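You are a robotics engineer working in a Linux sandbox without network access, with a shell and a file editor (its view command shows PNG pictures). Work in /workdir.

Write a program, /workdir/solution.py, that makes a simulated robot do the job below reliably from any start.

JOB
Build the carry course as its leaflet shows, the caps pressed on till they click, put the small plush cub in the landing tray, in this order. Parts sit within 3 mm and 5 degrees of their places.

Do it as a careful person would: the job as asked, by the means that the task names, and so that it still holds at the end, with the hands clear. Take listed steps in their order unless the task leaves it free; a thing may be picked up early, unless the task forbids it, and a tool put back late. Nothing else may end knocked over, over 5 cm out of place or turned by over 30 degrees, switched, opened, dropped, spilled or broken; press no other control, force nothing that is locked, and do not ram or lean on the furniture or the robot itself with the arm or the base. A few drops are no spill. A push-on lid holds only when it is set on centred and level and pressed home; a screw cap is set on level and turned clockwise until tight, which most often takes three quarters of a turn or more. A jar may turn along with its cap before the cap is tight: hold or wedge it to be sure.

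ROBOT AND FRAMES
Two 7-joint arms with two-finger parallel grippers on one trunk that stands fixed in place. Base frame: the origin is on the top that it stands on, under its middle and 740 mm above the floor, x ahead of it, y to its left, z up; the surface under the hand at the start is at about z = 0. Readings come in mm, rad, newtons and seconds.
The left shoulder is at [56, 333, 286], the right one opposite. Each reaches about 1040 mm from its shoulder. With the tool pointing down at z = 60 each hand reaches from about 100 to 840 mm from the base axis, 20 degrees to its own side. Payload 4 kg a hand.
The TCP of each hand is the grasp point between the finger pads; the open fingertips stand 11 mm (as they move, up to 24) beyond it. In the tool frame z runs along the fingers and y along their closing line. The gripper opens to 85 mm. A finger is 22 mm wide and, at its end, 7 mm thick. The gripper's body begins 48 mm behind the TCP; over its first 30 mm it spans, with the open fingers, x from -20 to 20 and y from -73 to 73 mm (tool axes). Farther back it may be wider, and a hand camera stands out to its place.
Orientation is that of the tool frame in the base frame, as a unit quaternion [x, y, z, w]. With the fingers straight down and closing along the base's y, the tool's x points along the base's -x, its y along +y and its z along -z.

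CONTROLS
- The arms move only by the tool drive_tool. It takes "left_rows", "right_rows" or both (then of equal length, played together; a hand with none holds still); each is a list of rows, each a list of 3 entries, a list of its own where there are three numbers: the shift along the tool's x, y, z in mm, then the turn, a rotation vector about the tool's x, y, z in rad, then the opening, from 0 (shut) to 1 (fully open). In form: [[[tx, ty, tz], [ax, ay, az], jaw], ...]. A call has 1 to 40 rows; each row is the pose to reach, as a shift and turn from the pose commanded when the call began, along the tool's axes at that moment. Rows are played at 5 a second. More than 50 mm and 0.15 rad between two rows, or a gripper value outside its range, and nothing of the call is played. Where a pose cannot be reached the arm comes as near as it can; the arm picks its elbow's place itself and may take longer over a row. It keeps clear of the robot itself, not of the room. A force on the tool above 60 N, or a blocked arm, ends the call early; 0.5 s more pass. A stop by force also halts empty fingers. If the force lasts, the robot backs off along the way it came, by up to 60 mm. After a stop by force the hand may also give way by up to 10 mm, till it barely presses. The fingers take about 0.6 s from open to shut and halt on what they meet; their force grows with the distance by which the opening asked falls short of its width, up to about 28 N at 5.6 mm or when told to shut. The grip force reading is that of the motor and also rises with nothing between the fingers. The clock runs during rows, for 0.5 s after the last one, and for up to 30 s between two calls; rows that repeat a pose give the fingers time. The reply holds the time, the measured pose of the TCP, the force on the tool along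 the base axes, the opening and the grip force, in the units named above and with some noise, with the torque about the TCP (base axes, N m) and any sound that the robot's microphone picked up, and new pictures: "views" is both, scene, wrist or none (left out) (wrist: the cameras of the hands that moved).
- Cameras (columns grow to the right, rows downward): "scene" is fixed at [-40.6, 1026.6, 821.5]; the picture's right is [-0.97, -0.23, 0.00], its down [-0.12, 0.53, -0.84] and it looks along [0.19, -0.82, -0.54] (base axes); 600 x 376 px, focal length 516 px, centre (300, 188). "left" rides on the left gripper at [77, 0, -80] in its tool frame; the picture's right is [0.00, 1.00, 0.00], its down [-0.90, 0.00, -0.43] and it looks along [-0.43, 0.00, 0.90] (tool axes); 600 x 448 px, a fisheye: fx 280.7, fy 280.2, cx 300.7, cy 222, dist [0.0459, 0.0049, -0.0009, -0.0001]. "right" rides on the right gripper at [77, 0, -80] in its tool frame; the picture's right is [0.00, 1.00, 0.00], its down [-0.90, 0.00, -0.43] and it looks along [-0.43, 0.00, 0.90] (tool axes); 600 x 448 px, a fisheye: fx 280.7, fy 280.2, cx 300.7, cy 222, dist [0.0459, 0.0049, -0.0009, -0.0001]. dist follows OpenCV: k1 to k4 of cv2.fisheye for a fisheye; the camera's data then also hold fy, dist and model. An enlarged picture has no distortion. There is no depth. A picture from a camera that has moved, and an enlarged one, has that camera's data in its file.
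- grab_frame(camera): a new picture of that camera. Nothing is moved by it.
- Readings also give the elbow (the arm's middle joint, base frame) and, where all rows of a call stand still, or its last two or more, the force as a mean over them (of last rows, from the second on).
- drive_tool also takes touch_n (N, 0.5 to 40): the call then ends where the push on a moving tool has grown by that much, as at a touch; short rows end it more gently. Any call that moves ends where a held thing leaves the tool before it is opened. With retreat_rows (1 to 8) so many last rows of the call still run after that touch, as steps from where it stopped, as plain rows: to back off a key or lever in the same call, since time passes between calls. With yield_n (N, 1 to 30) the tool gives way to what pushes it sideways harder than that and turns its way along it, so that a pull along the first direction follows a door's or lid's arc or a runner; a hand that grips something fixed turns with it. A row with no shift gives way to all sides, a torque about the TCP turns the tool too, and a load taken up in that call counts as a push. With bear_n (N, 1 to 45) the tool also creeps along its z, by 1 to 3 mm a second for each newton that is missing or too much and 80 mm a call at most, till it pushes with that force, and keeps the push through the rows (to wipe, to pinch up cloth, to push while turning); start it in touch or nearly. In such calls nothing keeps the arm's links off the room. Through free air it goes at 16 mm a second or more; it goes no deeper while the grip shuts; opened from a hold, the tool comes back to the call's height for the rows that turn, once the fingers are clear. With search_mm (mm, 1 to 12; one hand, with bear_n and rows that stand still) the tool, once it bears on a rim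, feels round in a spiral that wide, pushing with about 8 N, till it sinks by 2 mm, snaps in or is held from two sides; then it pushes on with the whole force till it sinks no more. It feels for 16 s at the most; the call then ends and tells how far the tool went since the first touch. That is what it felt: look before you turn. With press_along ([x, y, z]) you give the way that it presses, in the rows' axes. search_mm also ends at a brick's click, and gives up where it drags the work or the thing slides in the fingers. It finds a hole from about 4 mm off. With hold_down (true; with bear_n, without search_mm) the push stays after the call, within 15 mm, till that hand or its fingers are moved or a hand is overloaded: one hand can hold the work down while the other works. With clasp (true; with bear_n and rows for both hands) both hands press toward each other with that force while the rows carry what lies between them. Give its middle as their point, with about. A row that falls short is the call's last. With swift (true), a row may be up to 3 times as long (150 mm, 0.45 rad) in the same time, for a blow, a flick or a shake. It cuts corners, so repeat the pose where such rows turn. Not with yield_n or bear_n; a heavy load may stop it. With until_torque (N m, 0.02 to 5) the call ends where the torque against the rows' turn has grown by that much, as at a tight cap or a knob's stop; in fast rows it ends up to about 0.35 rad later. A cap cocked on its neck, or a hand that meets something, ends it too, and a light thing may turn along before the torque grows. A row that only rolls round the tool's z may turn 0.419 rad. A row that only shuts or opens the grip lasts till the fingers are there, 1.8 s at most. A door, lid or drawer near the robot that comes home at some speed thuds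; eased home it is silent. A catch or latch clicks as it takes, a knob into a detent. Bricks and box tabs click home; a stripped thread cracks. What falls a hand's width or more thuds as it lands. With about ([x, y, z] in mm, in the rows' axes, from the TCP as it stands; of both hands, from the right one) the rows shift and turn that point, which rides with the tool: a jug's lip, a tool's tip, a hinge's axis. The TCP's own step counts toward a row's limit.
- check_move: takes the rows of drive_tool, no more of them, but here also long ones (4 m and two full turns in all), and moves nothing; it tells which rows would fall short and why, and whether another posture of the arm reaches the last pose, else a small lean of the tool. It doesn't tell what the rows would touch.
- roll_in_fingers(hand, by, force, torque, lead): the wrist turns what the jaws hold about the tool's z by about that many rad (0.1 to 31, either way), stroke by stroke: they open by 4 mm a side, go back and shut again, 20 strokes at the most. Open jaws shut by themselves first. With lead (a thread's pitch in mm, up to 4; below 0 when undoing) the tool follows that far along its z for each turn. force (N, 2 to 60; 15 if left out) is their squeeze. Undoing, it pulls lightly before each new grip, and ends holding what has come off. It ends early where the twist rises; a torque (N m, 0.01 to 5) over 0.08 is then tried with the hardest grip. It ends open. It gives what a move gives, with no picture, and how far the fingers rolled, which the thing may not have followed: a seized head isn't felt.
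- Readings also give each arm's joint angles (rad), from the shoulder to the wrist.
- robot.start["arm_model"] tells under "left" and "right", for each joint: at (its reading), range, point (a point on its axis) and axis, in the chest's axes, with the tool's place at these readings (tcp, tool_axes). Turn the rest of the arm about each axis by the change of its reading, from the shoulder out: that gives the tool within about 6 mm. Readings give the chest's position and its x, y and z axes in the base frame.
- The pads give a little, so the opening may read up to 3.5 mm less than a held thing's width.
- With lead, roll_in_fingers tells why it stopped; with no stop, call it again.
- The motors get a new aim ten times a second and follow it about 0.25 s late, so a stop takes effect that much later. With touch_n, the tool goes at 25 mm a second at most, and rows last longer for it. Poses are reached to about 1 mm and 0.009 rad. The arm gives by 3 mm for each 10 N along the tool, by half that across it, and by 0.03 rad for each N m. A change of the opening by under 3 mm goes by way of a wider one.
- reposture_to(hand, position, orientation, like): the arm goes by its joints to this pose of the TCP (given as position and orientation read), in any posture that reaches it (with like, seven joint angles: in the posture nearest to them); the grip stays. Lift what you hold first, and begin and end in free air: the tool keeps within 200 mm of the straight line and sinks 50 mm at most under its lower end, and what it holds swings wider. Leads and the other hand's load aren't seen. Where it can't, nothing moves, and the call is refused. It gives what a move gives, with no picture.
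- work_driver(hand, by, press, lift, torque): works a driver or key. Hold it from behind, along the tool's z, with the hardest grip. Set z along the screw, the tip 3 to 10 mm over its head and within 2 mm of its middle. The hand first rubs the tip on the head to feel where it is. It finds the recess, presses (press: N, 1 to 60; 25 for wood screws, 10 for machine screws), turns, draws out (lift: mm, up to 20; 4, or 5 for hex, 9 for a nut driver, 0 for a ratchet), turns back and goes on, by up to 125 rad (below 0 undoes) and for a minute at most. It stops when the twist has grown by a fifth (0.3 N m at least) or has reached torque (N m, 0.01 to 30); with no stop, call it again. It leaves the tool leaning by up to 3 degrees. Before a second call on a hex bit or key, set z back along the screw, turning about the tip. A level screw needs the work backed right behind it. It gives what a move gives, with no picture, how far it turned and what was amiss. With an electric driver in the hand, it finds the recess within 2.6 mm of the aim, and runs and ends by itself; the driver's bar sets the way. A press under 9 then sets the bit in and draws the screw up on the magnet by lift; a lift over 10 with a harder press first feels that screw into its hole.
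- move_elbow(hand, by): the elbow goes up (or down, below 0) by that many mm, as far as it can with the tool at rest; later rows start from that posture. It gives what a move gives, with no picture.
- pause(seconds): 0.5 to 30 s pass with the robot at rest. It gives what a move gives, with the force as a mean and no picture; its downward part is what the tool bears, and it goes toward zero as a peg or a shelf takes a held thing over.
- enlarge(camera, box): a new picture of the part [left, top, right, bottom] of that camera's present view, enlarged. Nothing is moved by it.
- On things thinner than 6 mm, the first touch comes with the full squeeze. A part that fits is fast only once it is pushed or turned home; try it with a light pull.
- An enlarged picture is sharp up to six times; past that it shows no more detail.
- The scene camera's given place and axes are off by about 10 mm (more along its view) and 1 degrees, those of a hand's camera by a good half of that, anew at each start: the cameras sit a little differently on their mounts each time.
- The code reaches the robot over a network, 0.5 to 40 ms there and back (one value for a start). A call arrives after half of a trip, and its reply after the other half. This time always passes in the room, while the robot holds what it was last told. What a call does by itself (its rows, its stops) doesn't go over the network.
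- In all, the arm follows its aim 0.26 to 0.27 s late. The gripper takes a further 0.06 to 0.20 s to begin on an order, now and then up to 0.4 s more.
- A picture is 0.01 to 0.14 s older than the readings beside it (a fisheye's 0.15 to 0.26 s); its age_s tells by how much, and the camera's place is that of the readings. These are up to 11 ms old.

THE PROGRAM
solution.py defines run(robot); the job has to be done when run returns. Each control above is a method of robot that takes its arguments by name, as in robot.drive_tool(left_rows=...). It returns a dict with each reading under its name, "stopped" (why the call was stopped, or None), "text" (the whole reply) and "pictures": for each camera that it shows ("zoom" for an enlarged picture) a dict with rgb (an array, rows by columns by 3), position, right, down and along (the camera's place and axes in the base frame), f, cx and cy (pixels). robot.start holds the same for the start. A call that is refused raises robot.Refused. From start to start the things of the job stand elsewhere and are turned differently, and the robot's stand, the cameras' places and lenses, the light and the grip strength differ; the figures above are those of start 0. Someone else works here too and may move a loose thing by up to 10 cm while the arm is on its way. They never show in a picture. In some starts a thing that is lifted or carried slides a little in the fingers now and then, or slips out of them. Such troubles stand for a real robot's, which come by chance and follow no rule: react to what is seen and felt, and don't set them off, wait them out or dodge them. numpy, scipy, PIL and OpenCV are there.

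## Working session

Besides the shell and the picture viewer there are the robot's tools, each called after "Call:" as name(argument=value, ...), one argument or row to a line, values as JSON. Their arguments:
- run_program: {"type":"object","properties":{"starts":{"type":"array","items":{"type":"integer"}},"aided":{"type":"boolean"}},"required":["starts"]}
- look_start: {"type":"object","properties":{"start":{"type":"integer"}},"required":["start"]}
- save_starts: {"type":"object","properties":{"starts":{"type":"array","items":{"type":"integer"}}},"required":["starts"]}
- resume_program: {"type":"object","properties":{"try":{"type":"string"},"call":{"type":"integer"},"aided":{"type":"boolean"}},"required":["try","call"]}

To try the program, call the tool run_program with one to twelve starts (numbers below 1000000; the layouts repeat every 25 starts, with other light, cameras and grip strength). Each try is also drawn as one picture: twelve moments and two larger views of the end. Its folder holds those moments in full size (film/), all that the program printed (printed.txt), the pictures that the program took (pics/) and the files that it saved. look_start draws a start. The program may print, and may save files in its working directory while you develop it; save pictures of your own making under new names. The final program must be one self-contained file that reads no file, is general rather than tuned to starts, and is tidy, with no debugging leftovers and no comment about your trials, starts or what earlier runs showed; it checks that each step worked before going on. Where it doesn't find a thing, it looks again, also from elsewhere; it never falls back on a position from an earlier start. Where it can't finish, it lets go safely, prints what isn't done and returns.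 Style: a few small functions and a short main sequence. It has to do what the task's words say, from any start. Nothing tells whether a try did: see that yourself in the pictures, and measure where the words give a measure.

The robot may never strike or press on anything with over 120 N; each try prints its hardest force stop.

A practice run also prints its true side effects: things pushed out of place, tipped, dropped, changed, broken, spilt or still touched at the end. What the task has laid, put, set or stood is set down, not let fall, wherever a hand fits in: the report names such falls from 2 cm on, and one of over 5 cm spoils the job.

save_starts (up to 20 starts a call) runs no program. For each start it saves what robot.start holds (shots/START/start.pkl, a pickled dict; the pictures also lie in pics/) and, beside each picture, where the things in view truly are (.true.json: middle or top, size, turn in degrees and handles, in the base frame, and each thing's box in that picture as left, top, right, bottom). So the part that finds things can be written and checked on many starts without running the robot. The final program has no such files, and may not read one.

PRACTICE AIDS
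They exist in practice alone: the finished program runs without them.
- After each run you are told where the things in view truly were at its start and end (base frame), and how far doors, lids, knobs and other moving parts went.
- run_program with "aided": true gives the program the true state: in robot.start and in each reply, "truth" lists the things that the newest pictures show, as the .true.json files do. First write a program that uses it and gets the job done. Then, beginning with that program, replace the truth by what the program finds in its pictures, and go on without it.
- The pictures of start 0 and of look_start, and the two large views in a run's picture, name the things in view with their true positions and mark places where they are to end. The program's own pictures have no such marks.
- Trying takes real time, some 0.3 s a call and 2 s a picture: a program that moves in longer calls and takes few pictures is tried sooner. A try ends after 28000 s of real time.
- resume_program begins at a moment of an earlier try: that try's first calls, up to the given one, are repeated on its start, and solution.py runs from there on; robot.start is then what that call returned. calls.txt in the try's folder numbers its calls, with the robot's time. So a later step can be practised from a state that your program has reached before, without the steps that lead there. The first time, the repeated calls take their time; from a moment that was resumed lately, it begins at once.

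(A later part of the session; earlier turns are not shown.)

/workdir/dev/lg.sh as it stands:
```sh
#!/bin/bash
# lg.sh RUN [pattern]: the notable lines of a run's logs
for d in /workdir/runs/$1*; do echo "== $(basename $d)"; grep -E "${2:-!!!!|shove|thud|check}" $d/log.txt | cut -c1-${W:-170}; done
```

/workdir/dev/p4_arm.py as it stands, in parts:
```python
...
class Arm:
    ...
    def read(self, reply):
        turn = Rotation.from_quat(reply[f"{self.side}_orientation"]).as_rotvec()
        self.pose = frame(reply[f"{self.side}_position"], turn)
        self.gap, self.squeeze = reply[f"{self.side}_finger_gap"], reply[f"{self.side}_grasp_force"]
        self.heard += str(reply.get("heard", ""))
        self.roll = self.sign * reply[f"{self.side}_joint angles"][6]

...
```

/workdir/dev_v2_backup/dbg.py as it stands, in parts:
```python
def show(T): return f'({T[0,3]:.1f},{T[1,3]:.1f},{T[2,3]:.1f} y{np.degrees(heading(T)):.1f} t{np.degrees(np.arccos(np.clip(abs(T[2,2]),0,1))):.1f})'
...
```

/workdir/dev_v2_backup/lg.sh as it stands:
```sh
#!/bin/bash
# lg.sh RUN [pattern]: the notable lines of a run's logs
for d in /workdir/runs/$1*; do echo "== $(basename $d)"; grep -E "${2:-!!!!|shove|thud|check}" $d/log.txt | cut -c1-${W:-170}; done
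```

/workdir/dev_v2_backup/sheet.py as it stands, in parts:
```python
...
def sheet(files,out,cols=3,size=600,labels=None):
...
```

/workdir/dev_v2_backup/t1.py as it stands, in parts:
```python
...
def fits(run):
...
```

```bash
cd /workdir; ls runs | tail -8; ls runs/023_start111* | head -30; grep -v "check\|sight" runs/023_start111*/log.txt | cut -c1-190 | awk '/cap/{f=1} f' | head -230
```

```text
022_start27
022_start32
022_start40
022_start86
023_start111
023_start128
023_start134
023_start136
calls.txt
film
film.png
fits.pkl
log.txt
pics
printed.txt
solution.py
[179 239s]   first cap (396.0,222.0,0.0 y-0.0 t0.0) (396.1,221.0,-6.9 y0.0 t2.4) 0.63
[183 242s] located cap (397.4,219.6,1.2 y-0.0 t1.3) 0.81 (397.4,219.4,0.0 y-0.0 t0.0) 0.66
[183 242s] offers [('right', 0, None), ('left', 0, None)]
[183 242s] shove -4.66 (370.4,219.4,41.4 y180.0 t0.0) (425.4,219.4,41.4 y180.0 t0.0) False
[187 249s]    drive left {'touch_n': 8} [371.7, 219.0, 100.8] F [0.0, 0.1, 0.0] gap 0.1  
[189 250s] measure cap (397.4,219.4,0.0 y-0.0 t0.0) -> (397.2,219.2,0.0 y-0.0 t0.0) 0.63
[190 252s]    drive left {'touch_n': 6} [369.7, 218.8, 66.4] F [-0.7, 0.5, -0.1] gap 0.1  
[192 256s]    drive left {'touch_n': 4} [371.2, 219.8, 40.4] F [0.5, 0.4, -0.1] gap 0.1  
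[193 260s]    drive left {'touch_n': 35} [386.8, 220.1, 45.3] F [0.4, -0.4, 1.1] gap 0.1 row 18 (left hand): the force on the tool changed by as much as was a 
[194 264s]    drive left {'touch_n': 35} [420.4, 220.2, 44.5] F [-3.1, 1.1, 7.9] gap 0.1  
[195 265s]    drive left {'touch_n': 35} [424.6, 219.5, 45.8] F [-4.8, -0.4, 12.2] gap 0.1  
[204 277s]   first cap (465.0,-27.0,0.0 y-0.0 t0.0) (465.2,-29.2,-0.0 y0.0 t0.7) 0.97
[208 281s] located cap (465.2,-29.2,-0.2 y0.0 t0.4) 1.0 (465.2,-29.1,0.0 y-0.0 t0.0) 0.99
[208 281s] offers [('right', 60, 8.4), ('left', 60, 7.4)]
[209 281s] chosen left 7.37 (465.2,-29.1,28.0 y30.0 t0.0) (377.2,-0.8,161.0 y-180.0 t0.0) 37
[214 292s]    drive left {'touch_n': 8} [466.3, -29.3, 87.3] F [1.0, 0.0, 0.9] gap 36.8  
[216 293s] measure cap (465.2,-29.1,0.0 y-0.0 t0.0) -> (465.3,-28.9,0.0 y-0.0 t0.0) 1.0
[217 294s]    drive left {'touch_n': 6} [465.5, -29.3, 73.2] F [0.2, 0.7, -0.1] gap 36.8  
[218 297s]    drive left {'touch_n': 4} [466.1, -28.3, 27.8] F [-0.3, 0.6, -0.4] gap 36.8  
[220 298s] measure cap (465.3,-28.9,0.0 y-0.0 t0.0) -> (465.6,-28.4,0.0 y-0.0 t0.0) 0.79
[221 299s] gripped (466.0,-28.5,28.0 y30.0 t0.2) 20.5 36.0 -0.33
[226 308s]    drive left {'touch_n': 8} [375.9, -0.4, 199.7] F [-0.2, 0.4, 0.0] gap 20.5  
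[228 309s] measure cap (376.2,-0.5,171.7 y149.8 t0.2) -> (375.4,-0.8,173.4 y149.8 t1.1) 0.71
[229 311s]    drive left {'touch_n': 6} [377.1, -1.3, 175.5] F [-0.3, 1.2, 1.0] gap 20.5  
[229 311s] entry (377.2,-0.6,159.3 y-180.0 t0.9) (377.1,-1.3,175.5 y-180.0 t0.6)
[230 313s]    drive left {'touch_n': 6} [377.8, -1.1, 161.1] F [-0.1, -0.3, 0.5] gap 20.5 row 10 (left hand): the force on the tool changed by as much as was a snap
[234 317s] measure cap (377.2,-0.8,133.0 y150.0 t0.0) -> (377.2,-1.2,133.3 y150.0 t0.2) 0.84
[234 317s] seated (377.2,-1.2,133.3 y150.0 t0.2)
[242 326s]   first cap (429.0,204.0,0.0 y-0.0 t0.0) (417.2,198.7,8.0 y20.9 t86.0) 1.0
[246 330s] located cap (417.6,197.9,12.8 y23.2 t77.8) 1.0 (417.5,197.8,10.5 y24.2 t90.0) 0.78
[246 330s] offers [('right', 0, None), ('left', 2, 32.8)]
[247 330s] chosen left 32.79 (447.2,211.1,26.6 y24.2 t44.0) (253.1,-14.8,165.6 y60.0 t46.0) 27
[252 339s]    drive left {'touch_n': 8} [486.1, 228.0, 69.9] F [-0.6, -0.8, 0.4] gap 26.6  
[254 340s] measure cap (417.5,197.8,10.5 y24.2 t90.0) -> (417.6,197.9,10.5 y23.8 t90.0) 0.78
[255 342s]    drive left {'touch_n': 6} [475.9, 223.4, 59.3] F [-0.2, -0.1, 0.9] gap 26.6  
[256 344s]    drive left {'touch_n': 4} [447.1, 211.8, 26.2] F [0.3, 0.0, 0.8] gap 26.6  
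[258 346s] measure cap (417.6,197.9,10.5 y23.8 t90.0) -> (417.8,198.2,10.5 y23.6 t90.0) 0.69
[259 347s] gripped (447.4,212.0,26.9 y23.7 t44.1) 18.3 35.9 0.81
[260 348s]    drive left {} [447.6, 211.0, 35.2] F [0.3, -0.5, 0.4] gap 0.0 row 4 (left hand): the held thing left the tool; the commanded pose i 
[260 348s] !!!! the cap is not in the fingers; trying again
[263 352s]    drive left {'touch_n': 15} [481.4, 225.1, 71.2] F [-0.2, -0.3, 0.3] gap 14.0  
[268 360s]    drive left {'touch_n': 8} [397.4, 149.0, 349.5] F [-0.7, 0.3, -0.6] gap 14.0  
[275 367s]   first cap (261.2,-0.8,133.0 y60.0 t0.0) (261.2,-0.8,133.0 y60.0 t0.0) 0.0
[277 368s]   first cap (417.8,198.2,10.5 y23.6 t90.0) (415.9,189.3,7.9 y25.2 t86.4) 1.0
[281 372s] located cap (416.7,188.1,10.9 y29.5 t80.9) 0.85 (416.6,188.2,10.5 y28.6 t90.0) 0.64
[281 372s] offers [('right', 0, None), ('left', 4, 32.4)]
[282 372s] chosen left 32.42 (445.2,203.8,26.6 y28.6 t44.0) (253.1,-14.8,165.6 y60.0 t46.0) 27
[287 381s]    drive left {'touch_n': 8} [482.1, 224.4, 69.2] F [0.4, 0.8, -0.5] gap 27.1  
[289 382s] measure cap (416.6,188.2,10.5 y28.6 t90.0) -> (416.6,188.4,10.5 y27.7 t90.0) 0.78
[290 383s]    drive left {'touch_n': 6} [473.4, 218.4, 58.9] F [-0.8, 0.0, -0.1] gap 27.1  
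[291 386s]    drive left {'touch_n': 4} [445.3, 203.7, 26.7] F [0.1, 0.6, -0.5] gap 27.1  
[293 387s] measure cap (416.6,188.4,10.5 y27.7 t90.0) -> (416.7,188.6,10.5 y27.4 t90.0) 0.67
[294 388s] gripped (445.5,203.9,27.1 y27.7 t44.1) 18.8 36.1 0.4
[299 396s]    drive left {'touch_n': 8} [252.6, -14.3, 204.0] F [0.0, 0.6, -0.1] gap 18.2  
[301 398s] measure cap (260.9,0.1,171.4 y59.8 t0.1) -> (261.4,1.1,171.0 y59.8 t0.5) 0.56
[302 399s]    drive left {'touch_n': 6} [252.5, -15.6, 182.4] F [-0.6, -0.4, 0.2] gap 18.2  
[302 399s] entry (252.6,-15.8,166.3 y60.0 t45.4) (252.5,-15.6,182.4 y59.9 t45.5)
[303 401s]    drive left {'touch_n': 6} [252.8, -15.4, 179.4] F [-0.3, -0.7, 1.6] gap 18.2 row 6 (left hand): the force on the tool changed by as much as was as 
[306 403s] measure cap (261.0,-1.6,153.6 y60.4 t0.5) -> (261.0,-0.8,153.8 y60.4 t0.3) 0.53
[307 404s]    drive left {'touch_n': 6} [252.4, -16.2, 182.2] F [0.4, -0.4, -0.6] gap 18.2  
[307 404s] entry (252.6,-16.1,166.2 y59.9 t45.0) (252.4,-16.2,182.2 y60.3 t44.7)
[308 405s]    drive left {'touch_n': 6} [252.1, -16.1, 179.5] F [0.2, -0.2, 0.6] gap 16.9 row 5 (left hand): the force on the tool changed by as much as was as 
[311 407s] measure cap (261.9,-1.4,154.6 y59.7 t0.3) -> (263.1,0.4,152.7 y59.7 t1.4) 0.83
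[312 408s]    drive left {'touch_n': 6} [251.1, -19.0, 182.9] F [0.0, -0.9, -1.3] gap 16.4  
[312 408s] entry (251.2,-18.5,167.1 y59.9 t46.1) (251.1,-19.0,182.9 y59.7 t46.0)
[313 410s]    drive left {'touch_n': 6} [251.3, -18.7, 179.1] F [0.6, 0.3, 1.6] gap 16.4 row 7 (left hand): the force on the tool changed by as much as was as 
[316 412s] measure cap (260.7,-1.5,153.8 y59.8 t0.3) -> (260.9,-0.9,153.6 y59.8 t0.9) 0.89
[317 413s]    drive left {'touch_n': 6} [251.8, -19.5, 181.4] F [0.0, 0.3, 0.0] gap 16.4  
[317 413s] entry (251.7,-19.7,166.8 y59.9 t47.1) (251.8,-19.5,181.4 y59.7 t46.9)
[318 415s]    drive left {'touch_n': 6} [252.1, -19.8, 179.0] F [0.6, 0.3, 2.3] gap 16.4 row 7 (left hand): the force on the tool changed by as much as was as 
[321 417s] measure cap (261.5,-0.5,153.4 y59.9 t0.2) -> (261.2,-0.8,153.5 y59.9 t0.8) 0.81
[322 418s]    drive left {'touch_n': 6} [250.3, -18.1, 182.9] F [-1.6, -0.6, -0.9] gap 16.4  
[323 419s] entry (250.8,-18.8,166.8 y59.9 t47.7) (251.4,-19.1,182.6 y59.8 t47.5)
[324 421s]    drive left {'touch_n': 6} [251.7, -19.2, 178.5] F [0.3, -0.8, 1.6] gap 16.4 row 7 (left hand): the force on the tool changed by as much as was as 
[327 423s] measure cap (260.8,-0.1,153.8 y59.9 t0.2) -> (260.9,0.2,153.8 y59.9 t0.4) 0.87
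[328 424s]    drive left {'touch_n': 6} [248.5, -18.6, 182.8] F [0.7, 0.3, -0.5] gap 16.4  
[329 425s] entry (249.5,-19.4,166.6 y59.8 t48.1) (249.5,-19.7,182.6 y59.8 t47.8)
[330 427s]    drive left {'touch_n': 6} [249.1, -19.7, 178.7] F [0.4, -0.2, 0.7] gap 16.4 row 6 (left hand): the force on the tool changed by as much as was as 
[333 429s] measure cap (259.7,-0.5,152.9 y60.0 t0.3) -> (259.8,-0.7,152.7 y60.0 t0.6) 0.83
[334 430s]    drive left {'touch_n': 6} [249.2, -21.0, 181.7] F [-0.4, -0.1, 0.6] gap 16.4  
[334 430s] entry (249.4,-20.6,166.5 y59.8 t48.4) (249.2,-21.0,181.7 y59.9 t48.3)
[335 432s]    drive left {'touch_n': 6} [249.8, -21.1, 178.3] F [0.3, 0.9, 2.7] gap 16.4 row 6 (left hand): the force on the tool changed by as much as was as 
[338 434s] measure cap (259.0,-1.2,153.7 y60.1 t0.0) -> (258.6,-1.5,153.9 y60.1 t0.7) 0.79
[339 435s]    drive left {'touch_n': 6} [250.4, -20.1, 181.3] F [-0.3, -0.5, -0.5] gap 16.4  
[340 436s] entry (250.9,-21.0,165.9 y59.9 t49.2) (251.1,-21.2,181.5 y60.0 t49.3)
[341 437s]    drive left {'touch_n': 6} [251.3, -21.3, 177.8] F [-0.4, -0.2, 1.0] gap 16.4 row 7 (left hand): the force on the tool changed by as much as was as 
[344 440s] measure cap (260.9,-1.4,154.6 y60.1 t0.4) -> (261.2,-1.6,154.5 y60.1 t0.7) 0.8
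[345 441s]    drive left {'touch_n': 6} [252.0, -19.1, 181.8] F [0.0, -0.1, -0.4] gap 0.2 row 2 (left hand): the held thing left the tool; the commanded pose i 
[345 441s] !!!! the cap is not in the fingers; trying again
[348 445s]    drive left {'touch_n': 15} [232.6, -51.2, 212.8] F [-0.2, 0.8, 0.2] gap 14.0  
[356 457s]   first cap (261.2,-0.8,133.0 y60.0 t0.0) (261.2,-0.8,133.0 y60.0 t0.0) 0.0
[358 458s]   first cap (416.7,188.6,10.5 y27.4 t90.0) (416.7,188.6,10.5 y27.4 t90.0) 0.0
[366 472s]   first cap (261.2,-0.8,133.0 y60.0 t0.0) (257.0,9.5,134.9 y60.0 t4.7) 0.24
[368 473s]   first cap (416.7,188.6,10.5 y27.4 t90.0) (416.7,188.6,10.5 y27.4 t90.0) 0.0
[370 474s]   first cap (162.0,99.0,0.0 y-0.0 t0.0) (163.6,92.7,14.3 y166.3 t81.2) 0.61
[372 476s]   first cap (156.5,96.2,0.0 y-0.0 t0.0) (153.7,97.7,-0.6 y-0.4 t9.7) 0.37
[378 485s]   first cap (261.2,-0.8,133.0 y60.0 t0.0) (259.0,8.2,134.7 y58.6 t19.0) 0.29
[380 486s]   first cap (416.7,188.6,10.5 y27.4 t90.0) (416.7,188.6,10.5 y27.4 t90.0) 0.0
[382 487s]   first cap (279.0,177.0,16.0 y-0.0 t0.0) (280.3,177.2,16.0 y0.0 t0.0) 0.01
[384 488s]   first cap (156.5,96.2,0.0 y-0.0 t0.0) (156.5,96.2,0.0 y-0.0 t0.0) 0.0
[392 502s]   first cap (261.2,-0.8,133.0 y60.0 t0.0) (263.2,2.6,139.7 y59.9 t9.8) 0.89
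[396 506s] located cap (265.6,7.1,151.3 y60.2 t14.0) 0.57 (263.1,1.4,133.0 y60.0 t0.0) 0.4
[396 506s] offers [('right', 60, 5.2), ('left', 60, 4.7)]
[399 511s] chosen left 4.69 (267.7,11.0,180.9 y60.2 t2.0) (264.1,-0.8,162.8 y-180.0 t12.0) 37
[403 517s]    drive left {'touch_n': 8} [269.3, 12.9, 241.2] F [0.2, 0.2, 0.0] gap 37.5  
[405 518s] measure cap (265.6,7.1,151.3 y60.2 t14.0) -> (262.1,-0.1,151.3 y60.6 t14.0) 0.79
[405 518s] !!!! the cap is no longer where it was; trying again
[408 522s]    drive left {'touch_n': 15} [269.1, 14.3, 291.7] F [1.1, 0.2, -0.3] gap 51.5  
[416 536s]   first cap (261.2,-0.8,133.0 y60.0 t0.0) (261.2,-0.8,133.0 y60.0 t0.0) 0.0
[418 537s]   first cap (416.7,188.6,10.5 y27.4 t90.0) (416.7,188.6,10.5 y27.4 t90.0) 0.0
[420 538s]   first cap (265.6,7.1,151.3 y60.2 t14.0) (265.6,7.1,151.3 y60.2 t14.0) 0.0
[428 554s]   first cap (261.2,-0.8,133.0 y60.0 t0.0) (257.7,9.0,134.7 y59.9 t8.8) 0.31
[430 555s]   first cap (416.7,188.6,10.5 y27.4 t90.0) (416.7,188.6,10.5 y27.4 t90.0) 0.0
[432 556s]   first cap (165.0,96.0,0.0 y-0.0 t0.0) (164.6,91.9,14.4 y164.7 t80.1) 0.55
[434 558s]   first cap (157.2,95.6,0.0 y-0.0 t0.0) (154.1,97.6,-0.8 y-0.4 t10.0) 0.32
[440 567s]   first cap (261.2,-0.8,133.0 y60.0 t0.0) (264.0,1.7,135.7 y60.0 t3.1) 0.15
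[442 568s]   first cap (416.7,188.6,10.5 y27.4 t90.0) (416.7,188.6,10.5 y27.4 t90.0) 0.0
[444 570s]   first cap (282.0,180.0,16.0 y-0.0 t0.0) (282.0,180.0,16.0 y-0.0 t0.0) 0.0
[446 571s]   first cap (157.2,95.6,0.0 y-0.0 t0.0) (157.2,95.6,0.0 y-0.0 t0.0) 0.0
[454 584s]   first cap (261.2,-0.8,133.0 y60.0 t0.0) (263.3,3.0,139.8 y59.9 t10.1) 0.94
[458 588s] located cap (262.3,-0.3,131.6 y60.0 t5.2) 0.54 (263.0,1.6,133.0 y60.0 t0.0) 0.4
[458 588s] offers [('right', 60, 7.1), ('left', 60, 6.7)]
[461 593s] chosen left 6.7 (263.2,2.1,159.5 y-179.9 t5.2) (261.2,-0.8,161.0 y-180.0 t0.0) 37
[465 597s]    drive left {'touch_n': 8} [263.5, 7.3, 219.0] F [-1.5, -0.4, -0.1] gap 36.7  
[467 598s] measure cap (262.3,-0.3,131.6 y60.0 t5.2) -> (262.0,-0.0,131.6 y60.0 t5.2) 0.33
[468 599s]    drive left {'touch_n': 6} [264.1, 5.5, 204.6] F [-0.5, -1.0, 0.2] gap 36.7  
[470 603s]    drive left {'touch_n': 4} [263.5, 3.2, 158.1] F [-0.3, -0.7, -0.4] gap 36.7  
[472 604s] measure cap (262.0,-0.0,131.6 y60.0 t5.2) -> (257.5,2.0,131.6 y60.0 t5.2) 0.09
[472 604s] !!!! the cap is no longer where it was; trying again
[475 608s]    drive left {'touch_n': 15} [265.4, 7.1, 208.4] F [-0.2, 0.2, -0.1] gap 50.6  
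[483 618s]   first cap (261.2,-0.8,133.0 y60.0 t0.0) (261.2,-0.8,133.0 y60.0 t0.0) 0.0
[485 619s]   first cap (416.7,188.6,10.5 y27.4 t90.0) (416.7,188.6,10.5 y27.4 t90.0) 0.0
[487 620s]   first cap (262.0,-0.0,131.6 y60.0 t5.2) (262.0,-0.0,131.6 y60.0 t5.2) 0.0
[495 635s]   first cap (261.2,-0.8,133.0 y60.0 t0.0) (258.3,7.5,138.5 y60.0 t2.3) 0.26
[497 636s]   first cap (416.7,188.6,10.5 y27.4 t90.0) (416.7,188.6,10.5 y27.4 t90.0) 0.0
[499 638s]   first cap (162.0,99.0,0.0 y-0.0 t0.0) (163.6,92.4,13.8 y166.0 t80.8) 0.67
[501 639s]   first cap (156.9,95.7,0.0 y-0.0 t0.0) (154.4,96.8,0.1 y-0.5 t10.7) 0.39
[507 649s]   first cap (261.2,-0.8,133.0 y60.0 t0.0) (262.4,-0.4,136.7 y59.5 t11.2) 0.16
[509 650s]   first cap (416.7,188.6,10.5 y27.4 t90.0) (416.7,188.6,10.5 y27.4 t90.0) 0.0
[511 651s]   first cap (279.0,177.0,16.0 y-0.0 t0.0) (279.0,177.0,16.0 y-0.0 t0.0) 0.0
[513 652s]   first cap (156.9,95.7,0.0 y-0.0 t0.0) (156.9,95.7,0.0 y-0.0 t0.0) 0.0
[521 666s]   first cap (261.2,-0.8,133.0 y60.0 t0.0) (263.9,3.5,142.2 y60.0 t10.8) 0.97
[525 669s] located cap (265.6,7.0,150.8 y60.1 t13.9) 0.61 (263.1,1.4,133.0 y60.0 t0.0) 0.39
[525 669s] offers [('right', 60, 5.3), ('left', 60, 4.7)]
[528 674s] chosen left 4.72 (267.6,10.8,180.4 y60.1 t1.9) (264.1,-0.8,162.8 y-180.0 t12.0) 37
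[532 680s]    drive left {'touch_n': 8} [268.6, 12.6, 240.3] F [0.0, -0.3, 0.5] gap 37.7  
[534 681s] measure cap (265.6,7.0,150.8 y60.1 t13.9) -> (261.6,0.2,150.8 y60.1 t13.9) 0.79
[534 681s] !!!! the cap is no longer where it was; trying again
[537 686s]    drive left {'touch_n': 15} [268.3, 14.8, 291.4] F [0.3, -0.6, -0.2] gap 51.8  
[545 698s]   first cap (261.2,-0.8,133.0 y60.0 t0.0) (261.2,-0.8,133.0 y60.0 t0.0) 0.0
[547 699s]   first cap (416.7,188.6,10.5 y27.4 t90.0) (416.7,188.6,10.5 y27.4 t90.0) 0.0
[549 700s]   first cap (265.6,7.0,150.8 y60.1 t13.9) (265.6,7.0,150.8 y60.1 t13.9) 0.0
[557 714s]   first cap (261.2,-0.8,133.0 y60.0 t0.0) (259.1,8.6,135.4 y59.8 t9.4) 0.35
[559 716s]   first cap (416.7,188.6,10.5 y27.4 t90.0) (416.7,188.6,10.5 y27.4 t90.0) 0.0
[561 717s]   first cap (162.0,99.0,0.0 y-0.0 t0.0) (165.6,94.6,15.0 y-154.9 t71.8) 0.57
[563 718s]   first cap (156.9,95.4,0.0 y-0.0 t0.0) (154.3,96.5,-0.3 y-0.4 t9.2) 0.38
[569 727s]   first cap (261.2,-0.8,133.0 y60.0 t0.0) (262.0,1.9,135.6 y59.6 t10.4) 0.16
[571 728s]   first cap (416.7,188.6,10.5 y27.4 t90.0) (416.7,188.6,10.5 y27.4 t90.0) 0.0
[573 730s]   first cap (282.0,177.0,16.0 y-0.0 t0.0) (282.0,177.0,16.0 y-0.0 t0.0) 0.0
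[575 731s]   first cap (156.9,95.4,0.0 y-0.0 t0.0) (156.9,95.4,0.0 y-0.0 t0.0) 0.0
[583 744s]   first cap (261.2,-0.8,133.0 y60.0 t0.0) (263.5,3.0,140.2 y59.9 t10.2) 0.95
[587 747s] located cap (265.6,7.0,150.5 y60.3 t14.0) 0.6 (263.2,1.6,133.0 y60.0 t0.0) 0.42
[587 747s] offers [('right', 60, 5.3), ('left', 60, 4.8)]
[590 752s] chosen left 4.75 (267.5,10.9,180.0 y60.3 t2.1) (264.1,-0.8,162.8 y-180.0 t12.0) 37
[594 758s]    drive left {'touch_n': 8} [267.9, 13.0, 239.2] F [-0.2, -0.3, 0.3] gap 37.7  
[596 759s] measure cap (265.6,7.0,150.5 y60.3 t14.0) -> (261.7,0.2,150.5 y60.1 t14.0) 0.82
[596 759s] !!!! the cap is no longer where it was; trying again
[599 764s]    drive left {'touch_n': 15} [267.6, 15.9, 290.7] F [-0.3, 0.0, -0.8] gap 51.8  
[607 776s]   first cap (261.2,-0.8,133.0 y60.0 t0.0) (261.2,-0.8,133.0 y60.0 t0.0) 0.0
[609 777s]   first cap (416.7,188.6,10.5 y27.4 t90.0) (416.7,188.6,10.5 y27.4 t90.0) 0.0
[611 779s]   first cap (265.6,7.0,150.5 y60.3 t14.0) (265.6,7.0,150.5 y60.3 t14.0) 0.0
[619 793s]   first cap (261.2,-0.8,133.0 y60.0 t0.0) (258.4,7.7,138.1 y60.0 t1.8) 0.29
[621 794s]   first cap (416.7,188.6,10.5 y27.4 t90.0) (416.7,188.6,10.5 y27.4 t90.0) 0.0
[623 796s]   first cap (162.0,99.0,0.0 y-0.0 t0.0) (163.4,93.0,13.8 y166.8 t81.0) 0.62
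[625 797s]   first cap (157.3,95.6,0.0 y-0.0 t0.0) (154.3,97.2,-0.2 y-0.4 t10.1) 0.37
[631 806s]   first cap (261.2,-0.8,133.0 y60.0 t0.0) (261.6,2.1,134.7 y59.5 t11.4) 0.18
[633 808s]   first cap (416.7,188.6,10.5 y27.4 t90.0) (416.7,188.6,10.5 y27.4 t90.0) 0.0
[635 809s]   first cap (282.0,177.0,16.0 y-0.0 t0.0) (282.0,177.0,16.0 y-0.0 t0.0) 0.0
[637 810s]   first cap (157.3,95.6,0.0 y-0.0 t0.0) (157.3,95.6,0.0 y-0.0 t0.0) 0.0
[645 824s]   first cap (261.2,-0.8,133.0 y60.0 t0.0) (263.4,3.4,141.1 y59.9 t10.5) 0.91
[649 827s] located cap (265.5,7.4,151.5 y60.3 t14.9) 0.59 (262.9,1.6,133.0 y60.0 t0.0) 0.47
[649 827s] offers [('right', 60, 7.5), ('left', 60, 7.1)]
[652 832s] chosen left 7.07 (262.9,1.6,161.0 y-180.0 t0.0) (261.2,-0.8,161.0 y-180.0 t0.0) 37
[656 836s]    drive left {'touch_n': 8} [262.8, 2.7, 221.0] F [-0.3, 0.1, -0.2] gap 36.4  
[658 837s] measure cap (262.9,1.6,133.0 y60.0 t0.0) -> (263.3,1.2,133.0 y60.0 t0.0) 0.34
[659 839s]    drive left {'touch_n': 6} [263.4, 2.2, 206.2] F [-0.1, 0.2, 0.0] gap 36.4  
[661 843s]    drive left {'touch_n': 4} [263.1, 0.3, 160.5] F [0.2, -0.1, -0.1] gap 36.4  
[663 844s] measure cap (263.3,1.2,133.0 y60.0 t0.0) -> (263.2,0.4,133.0 y60.0 t0.0) 0.29
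[663 844s] !!!! the cap is no longer where it was; trying again
[666 848s]    drive left {'touch_n': 15} [262.5, 0.4, 210.1] F [-0.2, 0.0, -0.1] gap 50.8  thud
[674 859s]   first cap (261.2,-0.8,133.0 y60.0 t0.0) (261.2,-0.8,133.0 y60.0 t0.0) 0.0
[676 860s]   first cap (416.7,188.6,10.5 y27.4 t90.0) (416.7,188.6,10.5 y27.4 t90.0) 0.0
[678 861s]   first cap (312.0,63.0,16.0 y-0.0 t0.0) (311.7,62.1,18.6 y0.0 t0.9) 0.63
[682 865s] located cap (313.1,62.9,22.4 y-0.0 t0.3) 0.62 (316.9,70.1,26.5 y-117.1 t90.0) 0.33
[682 865s] offers [('right', 1, 21.3), ('left', 1, 21.6)]
[683 865s] chosen left 21.62 (313.9,65.6,56.2 y-105.0 t11.8) (264.0,-1.6,166.8 y165.0 t12.0) 37
[687 872s]    drive left {'touch_n': 8} [317.8, 78.1, 114.0] F [0.4, 1.1, 0.3] gap 36.8  
[689 873s] measure cap (313.1,62.9,22.4 y-0.0 t0.3) -> (313.7,63.9,22.4 y-0.0 t0.3) 0.51
[690 874s]    drive left {'touch_n': 6} [317.3, 75.4, 100.3] F [-0.4, -0.5, -0.4] gap 36.8  
[691 877s]    drive left {'touch_n': 4} [314.5, 66.6, 56.2] F [-0.2, 0.0, 0.0] gap 36.8  
[693 878s] measure cap (313.7,63.9,22.4 y-0.0 t0.3) -> (313.9,65.6,22.4 y-0.0 t0.3) 0.32
[694 880s] gripped (314.5,66.7,56.5 y-105.0 t11.9) 20.5 35.7 0.08
[698 886s]    drive left {'touch_n': 8} [261.9, -1.2, 205.6] F [-0.1, 0.6, 0.4] gap 20.5  
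[700 888s] measure cap (260.7,-0.8,171.5 y-89.8 t0.2) -> (259.9,-0.9,171.1 y-89.8 t0.6) 0.37
[701 889s]    drive left {'touch_n': 6} [263.1, -1.4, 185.7] F [-0.2, -0.2, 3.3] gap 20.5  
[701 889s] entry (262.8,-1.2,167.8 y165.0 t11.4) (263.1,-1.4,185.7 y165.2 t11.5)
[702 891s]    drive left {'touch_n': 6} [262.9, -0.9, 185.8] F [0.1, -0.8, 1.5] gap 20.5 row 4 (left hand): the force on the tool changed by as much as was as 
[705 892s] measure cap (261.1,-0.5,154.4 y-90.2 t0.4) -> (260.4,-0.7,153.6 y-90.2 t0.5) 0.33
[706 893s]    drive left {'touch_n': 6} [262.1, -2.9, 185.7] F [0.1, -0.9, 3.0] gap 20.5  
[707 894s] entry (263.1,-1.5,168.6 y165.0 t10.9) (263.9,-1.6,186.0 y164.8 t10.9)
[708 896s]    drive left {'touch_n': 6} [264.3, -1.9, 186.1] F [0.1, 0.4, 1.7] gap 20.5 row 4 (left hand): the force on the tool changed by as much as was as 
[711 897s] measure cap (260.9,0.2,153.8 y-89.8 t0.3) -> (258.5,0.1,152.9 y-89.8 t3.4) 0.67
[712 898s]    drive left {'touch_n': 6} [263.8, -1.4, 186.3] F [-0.3, 0.9, 1.8] gap 20.5  
[712 898s] entry (263.3,-1.6,169.5 y165.1 t7.8) (263.8,-1.4,186.3 y165.4 t8.0)
[713 900s]    drive left {'touch_n': 6} [262.5, -1.6, 186.3] F [-0.5, 0.8, 2.2] gap 20.5 row 4 (left hand): the force on the tool changed by as much as was as 
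[716 902s] measure cap (260.9,0.0,153.4 y-90.3 t0.6) -> (260.0,0.7,152.9 y-90.2 t1.5) 0.66
[717 902s]    drive left {'touch_n': 6} [264.5, -0.2, 186.2] F [-0.2, 0.7, 0.6] gap 20.5  
[718 903s] entry (264.3,-1.2,170.4 y165.2 t6.3) (264.0,-1.3,186.5 y164.8 t6.4)
[719 904s]    drive left {'touch_n': 6} [264.7, -1.0, 186.2] F [-0.8, 1.0, 1.4] gap 20.5 row 4 (left hand): the force on the tool changed by as much as was as 
[722 906s] measure cap (261.6,-0.8,153.9 y-89.7 t0.3) -> (261.3,-0.4,153.5 y-89.7 t0.6) 0.6
[723 907s]    drive left {'touch_n': 6} [262.6, 0.3, 186.2] F [-0.5, -0.3, 1.2] gap 20.5  
[724 908s] entry (263.6,-0.0,170.5 y165.2 t5.6) (263.4,-0.1,186.3 y165.5 t5.6)
[725 910s]    drive left {'touch_n': 6} [263.6, -0.3, 186.2] F [-0.3, 0.0, 0.2] gap 20.5 row 4 (left hand): the force on the tool changed by as much as was as 
[728 912s] measure cap (260.8,1.6,153.9 y-90.3 t0.3) -> (260.7,1.5,154.8 y-90.3 t0.2) 0.67
[729 913s]    drive left {'touch_n': 6} [261.4, 0.1, 187.1] F [-0.6, 0.5, -0.3] gap 20.5  
[730 914s] entry (262.1,-0.6,170.5 y165.2 t5.4) (262.1,-1.1,187.4 y164.9 t5.6)
[731 915s]    drive left {'touch_n': 6} [262.2, -0.6, 186.4] F [0.6, 0.4, 1.0] gap 20.5 row 5 (left hand): the force on the tool changed by as much as was as 
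[734 917s] measure cap (260.5,-0.2,154.0 y-89.8 t0.2) -> (260.2,-0.2,153.8 y-89.8 t0.2) 0.71
[735 918s]    drive left {'touch_n': 6} [262.0, -2.5, 186.6] F [0.2, -0.1, 0.5] gap 20.5  
[735 918s] entry (262.1,-2.1,170.5 y165.2 t5.0) (262.0,-2.5,186.6 y165.4 t4.7)
```

```bash
cd /workdir; dev/lg.sh 023_start136; cat dev/t5.py dev/sheet.py; cat dev/t13.py
```

```text
== 023_start136
[182 244s] shove -4.64 (372.5,219.3,41.4 y180.0 t0.0) (427.5,219.3,41.4 y180.0 t0.0) False
[246 333s] shove -1.89 (392.4,212.2,41.8 y180.0 t17.2) (427.4,212.2,41.8 y180.0 t17.2) False
[303 427s] check right hand would fall short: row 5, 6, 7 (row 5: joint 4 at its end (1 is at the shoulder); short by 10.0 mm and 0.0 rad; no clear posture reaches the la
[332 468s] !!!! the cap is no longer where it was; trying again
[359 501s] !!!! the cap is no longer where it was; trying again
[390 540s]    drive left {} [306.6, 335.1, 150.9] F [-0.6, -0.6, 0.0] gap 0.0 row 5 (left hand): the held thing left the tool; the commanded pose i thud
[390 540s] !!!! the cap is not in the fingers; trying again
[428 586s]    drive left {} [165.1, 25.6, 165.9] F [0.5, -0.6, -0.3] gap 0.1 row 10 (left hand): the held thing left the tool; the commanded pose  thud
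[468 641s] check right hand would fall short: row 5 (row 5: joint 6 at its end (1 is at the shoulder); short by 18.0 mm and 0.0 rad; another posture of the arm reaches th
[469 641s] check right hand would fall short: row 5, 6, 7, 32 (row 5: joint 6 at its end (1 is at the shoulder); short by 17.0 mm and 0.0 rad; another posture of the arm 
[470 641s] check right hand would fall short: row 4, 5, 6, 7, 8, 30 (row 4: joint 6 at its end (1 is at the shoulder); short by 7.0 mm and 0.0 rad; another posture of the
[475 652s] check right hand would fall short: row 6, 7 (row 6: joint 6 at its end (1 is at the shoulder); short by 14.0 mm and 0.0 rad; no clear posture reaches the last 
[554 774s] !!!! the cap is not in the fingers; trying again
[626 869s] !!!! the tray is not in the fingers; trying again
[703 980s] !!!! The course is built and the cub lies in the tray.
exec(open('dev/t1.py').read())
def cam(run,side):
    import re
    l=[l for l in open(f'runs/{run}/log.txt') if 'calibrated '+side in l][0]
    a,b=re.findall(r'\[([^\]]*)\]',l)[1:3]
    c=Camera(); c.error=np.array(eval(a))/[1,1,1,1e3,1e3,1e3,1e3]; c.gain=np.float32(eval(b)); return c
def wide(run,n):
    side='left' if glob.glob(f'runs/{run}/pics/{n:03d}_left.png') else 'right'
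    v=load(run,n,cam(run,side))
    mount=frame((77,0,-80))@frame(turn=Rotation.from_matrix(np.array([[0,1,0],[-.903,0,-.43],[-.43,0,.903]]).T).as_rotvec())
    for c in hand_shapes(85): v.blank(apply(v.given@inv(mount),c))
    return v
import sys,glob
from PIL import Image, ImageDraw
def sheet(files,out,cols=3,size=600,labels=None):
    ims=[Image.open(f).convert('RGB') if isinstance(f,str) else Image.fromarray(f) for f in files]
    ims=[i.resize((size,int(i.height*size/i.width)),Image.LANCZOS) if i.width!=size else i for i in ims]
    h=max(i.height for i in ims); rows=(len(ims)+cols-1)//cols
    S=Image.new('RGB',(cols*size,rows*h))
    for k,i in enumerate(ims):
        ImageDraw.Draw(i).text((4,4),labels[k] if labels else (files[k].split('/')[-1] if isinstance(files[k],str) else str(k)),fill='yellow')
        S.paste(i,((k%cols)*size,(k//cols)*h))
    S.save(out)
if __name__=='__main__':
    run=sys.argv[1]; cols=int(sys.argv[2]); size=int(sys.argv[3])
    d=glob.glob(f'/workdir/runs/{int(run):03d}_*')[0]
    fs=[f for n in sys.argv[4:] for f in sorted(glob.glob(f'{d}/pics/{int(n):03d}_*.png'))]
    sheet(fs,'/workdir/v/a.png',cols,size)
import sys; sys.path.insert(0,'dev')
exec(open('dev/t4.py').read().split("if __name__")[0])
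for n,kind,pos in ((9,BAR,None),(11,CAP,(398,220)),(13,CAP,(425,204))):
    b=setup(n)
    for p,s in zip(b.waiting(POST),POST_SEATS): p.pose=b.things[0].pose@s; p.seated=True
    th=b.waiting(kind)[0] if pos is None else min(b.waiting(kind),key=lambda t:norm(t.pose[:2,3]-pos))
    t=time.time(); W=sorted((w for w in shoves(b,th) if w[0]<np.inf),key=lambda w:w[0]); print(n,show(th.pose),len(W),f'{time.time()-t:.0f}s')
    for w in W[:5]: print('   ',round(w[0],1),w[1].side,show(w[2]),show(w[3]),w[4])
```

```bash
cd /workdir; cat > dev/t14.py <<'EOF'
exec(open('dev/t1.py').read())
run=sys.argv[1]; calls=[int(a) for a in sys.argv[2:]]
F=fits(run); ims=[];lab=[]
for c in calls:
    es=[e for e in F if e['call']==c]
    if not es: continue
    e=es[0]
    for v in e['views']():
        ims.append(v.data['rgb'].copy()); lab.append(f"{c} {e['kind']} {show(e['out'][0])} {e['out'][1]:.2f}")
sheet(ims,'/workdir/v/a.png',4,400,lab)
EOF
python3 dev/t14.py 023_start111 189 246 258 301 311 405 682 689 700 728
```

```text
(no output)
```

View /workdir/v/a.png

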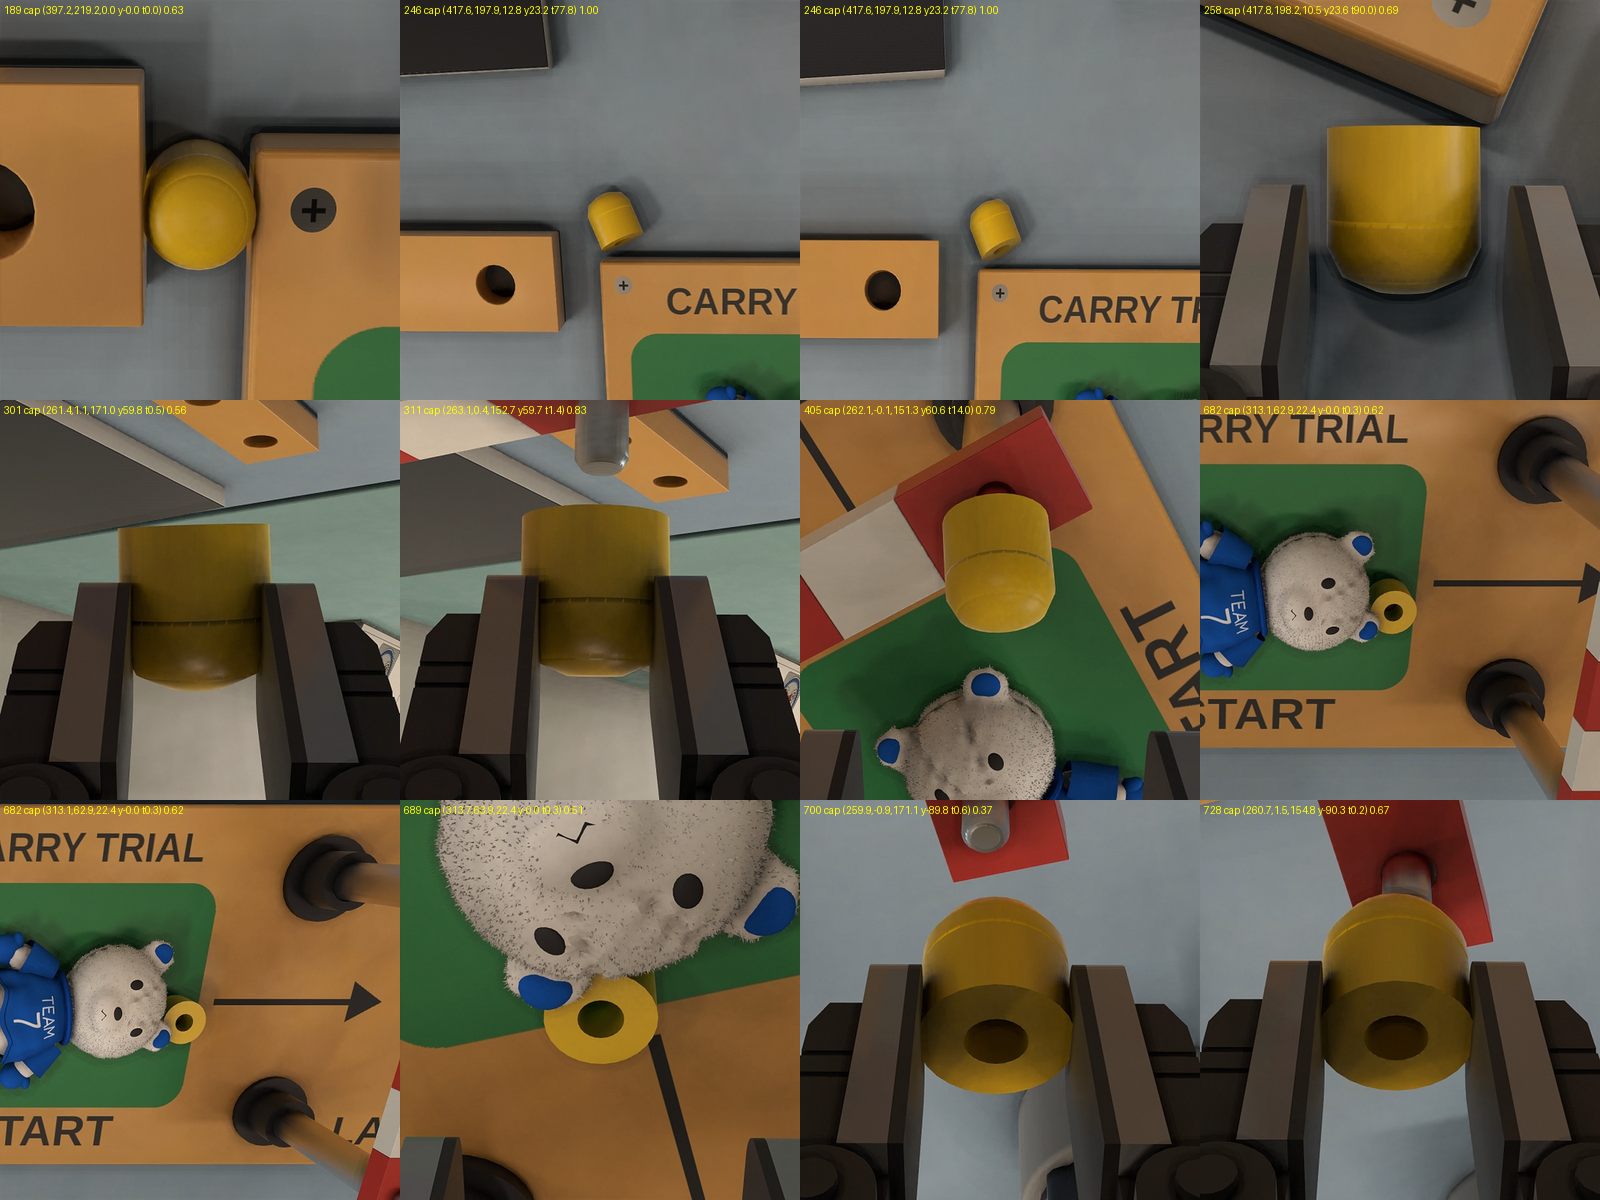

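```bash
cd /workdir; grep -h "located cap" runs/0[12]*/log.txt | grep -v "t[0-9]\.[0-9]) [0-9.]* (" | cut -c1-140 | tail -30; echo; for d in runs/01[5-9]_* runs/02*; do n=$(grep -c "" $d/log.txt 2>/dev/null); s=$(grep -h "!!!!" $d/log.txt 2>/dev/null| grep -v "course is built" | sed 's/.*!!!! the //; s/; trying again//' | sort | uniq -c | tr -s ' ' | tr '\n' ';' | cut -c1-200); echo "$(basename $d) $s"; done
```

```text
[405 520s] located cap (403.7,221.1,5.2 y-0.2 t10.5) 0.72 (404.9,218.9,0.0 y-0.0 t0.0) 0.37
[247 334s] located cap (410.0,219.6,10.5 y-2.8 t86.9) 0.73 (409.9,219.4,10.5 y-1.3 t90.0) 0.71
[277 387s] located cap (456.1,220.5,13.6 y3.7 t78.5) 0.94 (455.9,221.2,10.5 y0.8 t90.0) 0.63
[300 426s] located cap (467.1,272.2,11.5 y-23.8 t89.8) 0.88 (467.2,272.5,10.5 y-24.0 t90.0) 0.85
[336 476s] located cap (467.3,272.4,11.6 y-24.0 t89.8) 0.89 (467.4,272.6,10.5 y-23.8 t90.0) 0.87
[359 515s] located cap (468.3,317.1,12.1 y-4.2 t88.4) 0.87 (468.4,317.4,10.5 y-4.2 t90.0) 0.83
[388 545s] located cap (468.5,317.3,11.3 y-4.5 t89.8) 0.92 (468.5,317.6,10.5 y-4.6 t90.0) 0.92
[411 584s] located cap (468.8,364.1,12.9 y1.5 t88.9) 0.9 (469.0,365.0,10.5 y2.0 t90.0) 0.63
[445 621s] located cap (468.9,398.1,12.0 y-2.2 t88.8) 0.86 (469.1,398.6,10.5 y-1.4 t90.0) 0.76
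[475 654s] located cap (468.7,396.9,14.3 y-0.9 t87.6) 0.83 (469.0,398.6,10.5 y-2.0 t90.0) 0.6
[498 694s] located cap (464.6,443.6,12.6 y-3.0 t89.3) 0.82 (464.7,444.8,10.5 y-3.5 t90.0) 0.77
[246 330s] located cap (417.6,197.9,12.8 y23.2 t77.8) 1.0 (417.5,197.8,10.5 y24.2 t90.0) 0.78
[281 372s] located cap (416.7,188.1,10.9 y29.5 t80.9) 0.85 (416.6,188.2,10.5 y28.6 t90.0) 0.64
[396 506s] located cap (265.6,7.1,151.3 y60.2 t14.0) 0.57 (263.1,1.4,133.0 y60.0 t0.0) 0.4
[525 669s] located cap (265.6,7.0,150.8 y60.1 t13.9) 0.61 (263.1,1.4,133.0 y60.0 t0.0) 0.39
[587 747s] located cap (265.6,7.0,150.5 y60.3 t14.0) 0.6 (263.2,1.6,133.0 y60.0 t0.0) 0.42
[649 827s] located cap (265.5,7.4,151.5 y60.3 t14.9) 0.59 (262.9,1.6,133.0 y60.0 t0.0) 0.47
[285 402s] located cap (625.2,-348.3,10.9 y-15.6 t84.0) 0.38 (627.3,-348.2,10.5 y-25.0 t90.0) 0.32
[291 408s] located cap (627.2,-365.0,31.5 y60.4 t77.2) 0.34 (650.7,-373.4,10.5 y151.0 t90.0) 0.26
[297 413s] located cap (634.2,-356.5,1.2 y1.1 t15.7) 0.3 (635.8,-355.2,0.0 y-0.0 t0.0) 0.13
[371 542s] located cap (637.0,-365.9,-0.0 y-0.4 t10.5) 0.34 (625.8,-362.3,10.5 y8.1 t90.0) 0.3
[246 333s] located cap (411.5,219.0,11.4 y1.2 t89.9) 0.76 (411.4,219.0,10.5 y1.6 t90.0) 0.77
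[275 384s] located cap (437.9,220.6,12.5 y4.4 t77.6) 0.99 (437.6,220.8,10.5 y2.9 t90.0) 0.83
[320 454s] located cap (300.7,290.4,12.3 y90.7 t78.1) 0.95 (300.2,290.1,10.5 y87.0 t90.0) 0.7
[347 487s] located cap (300.9,290.3,13.1 y90.3 t78.0) 0.94 (300.1,290.1,10.5 y86.8 t90.0) 0.69
[374 520s] located cap (301.1,290.2,13.6 y90.5 t78.0) 0.98 (300.3,290.1,10.5 y87.5 t90.0) 0.72
[409 564s] located cap (165.4,49.6,12.4 y31.9 t73.2) 0.96 (165.7,49.8,10.5 y32.6 t90.0) 0.73
[444 604s] located cap (239.5,55.5,27.7 y24.9 t88.5) 0.99 (239.1,55.2,26.5 y24.8 t90.0) 0.99
[494 681s] located cap (252.1,66.5,25.4 y24.6 t89.5) 0.86 (252.7,66.8,26.5 y24.5 t90.0) 0.88
[535 744s] located cap (187.8,47.7,10.2 y145.1 t85.3) 0.71 (187.8,47.8,10.5 y147.2 t90.0) 0.74

015_start30 
015_start54 
015_start59  1 fingers met something on their way to the crossbar;
015_start61  1 [501 634s] !!!! Stopped: the cap could not be put in its place. Not done: cap, tray, cub;
016_start1  1 [106 141s] !!!! 11 2 False off 12.2 z 26.3 [0.2, -0.7, -0.9]; 1 [112 151s] !!!! 11 3 False off 14.5 z 26.2 [0.2, 0.0, -0.1]; 1 [12 26s] !!!! table 23.9; 1 [21 36s] !!!! 7 -1 True off 7.1 z 57.9 [0.
017_start1  1 [101 160s] !!!! 27 4.5 True off 11.6 z 33.8 [-0.9, 0.1, -0.3] 26.9; 1 [107 170s] !!!! 27 6 True off 13.2 z 28.4 [-1.0, -0.7, 0.0] 26.9; 1 [114 181s] !!!! 27 8 False off 15.4 z 25.8 [-1.0, 0.4, 0.2]
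018_start27  1 [84 114s] !!!! Stopped: the right arm did not get through. Not done: post, post, crossbar, cap, cap, tray, cub; 1 post is not in the fingers;
018_start28 
018_start31 
018_start32  1 [622 801s] !!!! no hand can get at the post; 1 [624 804s] !!!! Stopped: the post could not be put in its place. Not done: post, post, crossbar, cap, cap, tray, cub; 1 left arm did not get through; 
018_start33  1 cap is no longer where it was; 1 tray is no longer where it was;
018_start35 
018_start37 
018_start38  1 tray is no longer where it was;
018_start39 
018_start40  1 [632 792s] !!!! Stopped: the post could not be put in its place. Not done: post, post, crossbar, cap, cap, tray, cub; 1 post does not go into its place; 1 post does not sit in its place; 6 post is 
018_start41 
018_start86  1 [416 537s] !!!! Stopped: the cap could not be put in its place. Not done: cap, tray, cub; 1 cap is not in the fingers; 2 fingers met something on their way to the cap;
019_start11 
020_start50  1 [158 212s] !!!! no hand can get at the post; 1 [508 737s] !!!! Stopped: the post could not be put in its place. Not done: post; 1 post is no longer where it was; 1 post is not in the fingers;
020_start51  2 post is no longer where it was; 2 post is not in the fingers;
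020_start52  1 [281 376s] !!!! no hand can get at the post; 1 [297 394s] !!!! no hand can get at the post; 1 [311 410s] !!!! no hand can get at the post; 1 [325 425s] !!!! no hand can get at the post; 1 [339 442s
020_start53  1 [1187 2227s] !!!! no hand can get at the post; 1 [1189 2246s] !!!! Stopped: the post could not be put in its place. Not done: post; 1 [611 1001s] !!!! no hand can get at the post; 1 [899 1603s] !!!
020_start55  1 [148 198s] !!!! no hand can get at the post; 1 [162 214s] !!!! no hand can get at the post; 1 [176 229s] !!!! no hand can get at the post; 1 [190 244s] !!!! no hand can get at the post; 1 [204 259s
020_start56  1 [199 264s] !!!! no hand can get at the post; 1 [933 1260s] !!!! Stopped: the post could not be put in its place. Not done: post; 1 left arm did not get through; 2 post does not sit in its place; 4 
021_start50  1 post does not go into its place; 2 post is not in the fingers;
021_start52  2 post is not in the fingers;
021_start53  1 [628 1158s] !!!! FAILED the post was not found; 2 post is not in the fingers;
021_start56  1 post does not go into its place; 1 post is not in the fingers;
021_start57  1 [484 779s] !!!! FAILED the post was not found; 1 fingers met something on their way to the post; 1 post is no longer where it was; 2 post is not in the fingers;
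021_start58  2 post is not in the fingers;
022_start103  1 cap is no longer where it was; 1 cub is no longer where it was; 3 tray is no longer where it was;
022_start109  1 [372 556s] !!!! Stopped: the crossbar could not be put in its place. Not done: crossbar, cap, cap, tray, cub; 5 fingers met something on their way to the crossbar;
022_start113 
022_start117 
022_start118 
022_start119 
022_start27 
022_start32  1 right arm did not get through;
022_start40 
022_start86  1 [533 745s] !!!! Stopped: the cap could not be put in its place. Not done: cap, tray, cub; 1 cap is not in the fingers; 3 fingers met something on their way to the cap;
023_start111  1 [1006 1219s] !!!! Stopped: the cap could not be put in its place. Not done: cap, tray, cub; 3 cap does not go into its place; 5 cap is no longer where it was; 2 cap is not in the fingers;
023_start128  1 [106 150s] !!!! no hand can get at the post; 1 [116 173s] !!!! no hand can get at the post; 1 [126 199s] !!!! no hand can get at the post; 1 [136 216s] !!!! no hand can get at the post; 1 [146 234s
023_start134  1 cap is no longer where it was; 1 post is not in the fingers; 5 tray does not go into its place; 1 tray is not in the fingers;
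023_start136  2 cap is no longer where it was; 2 cap is not in the fingers; 1 tray is not in the fingers;
```

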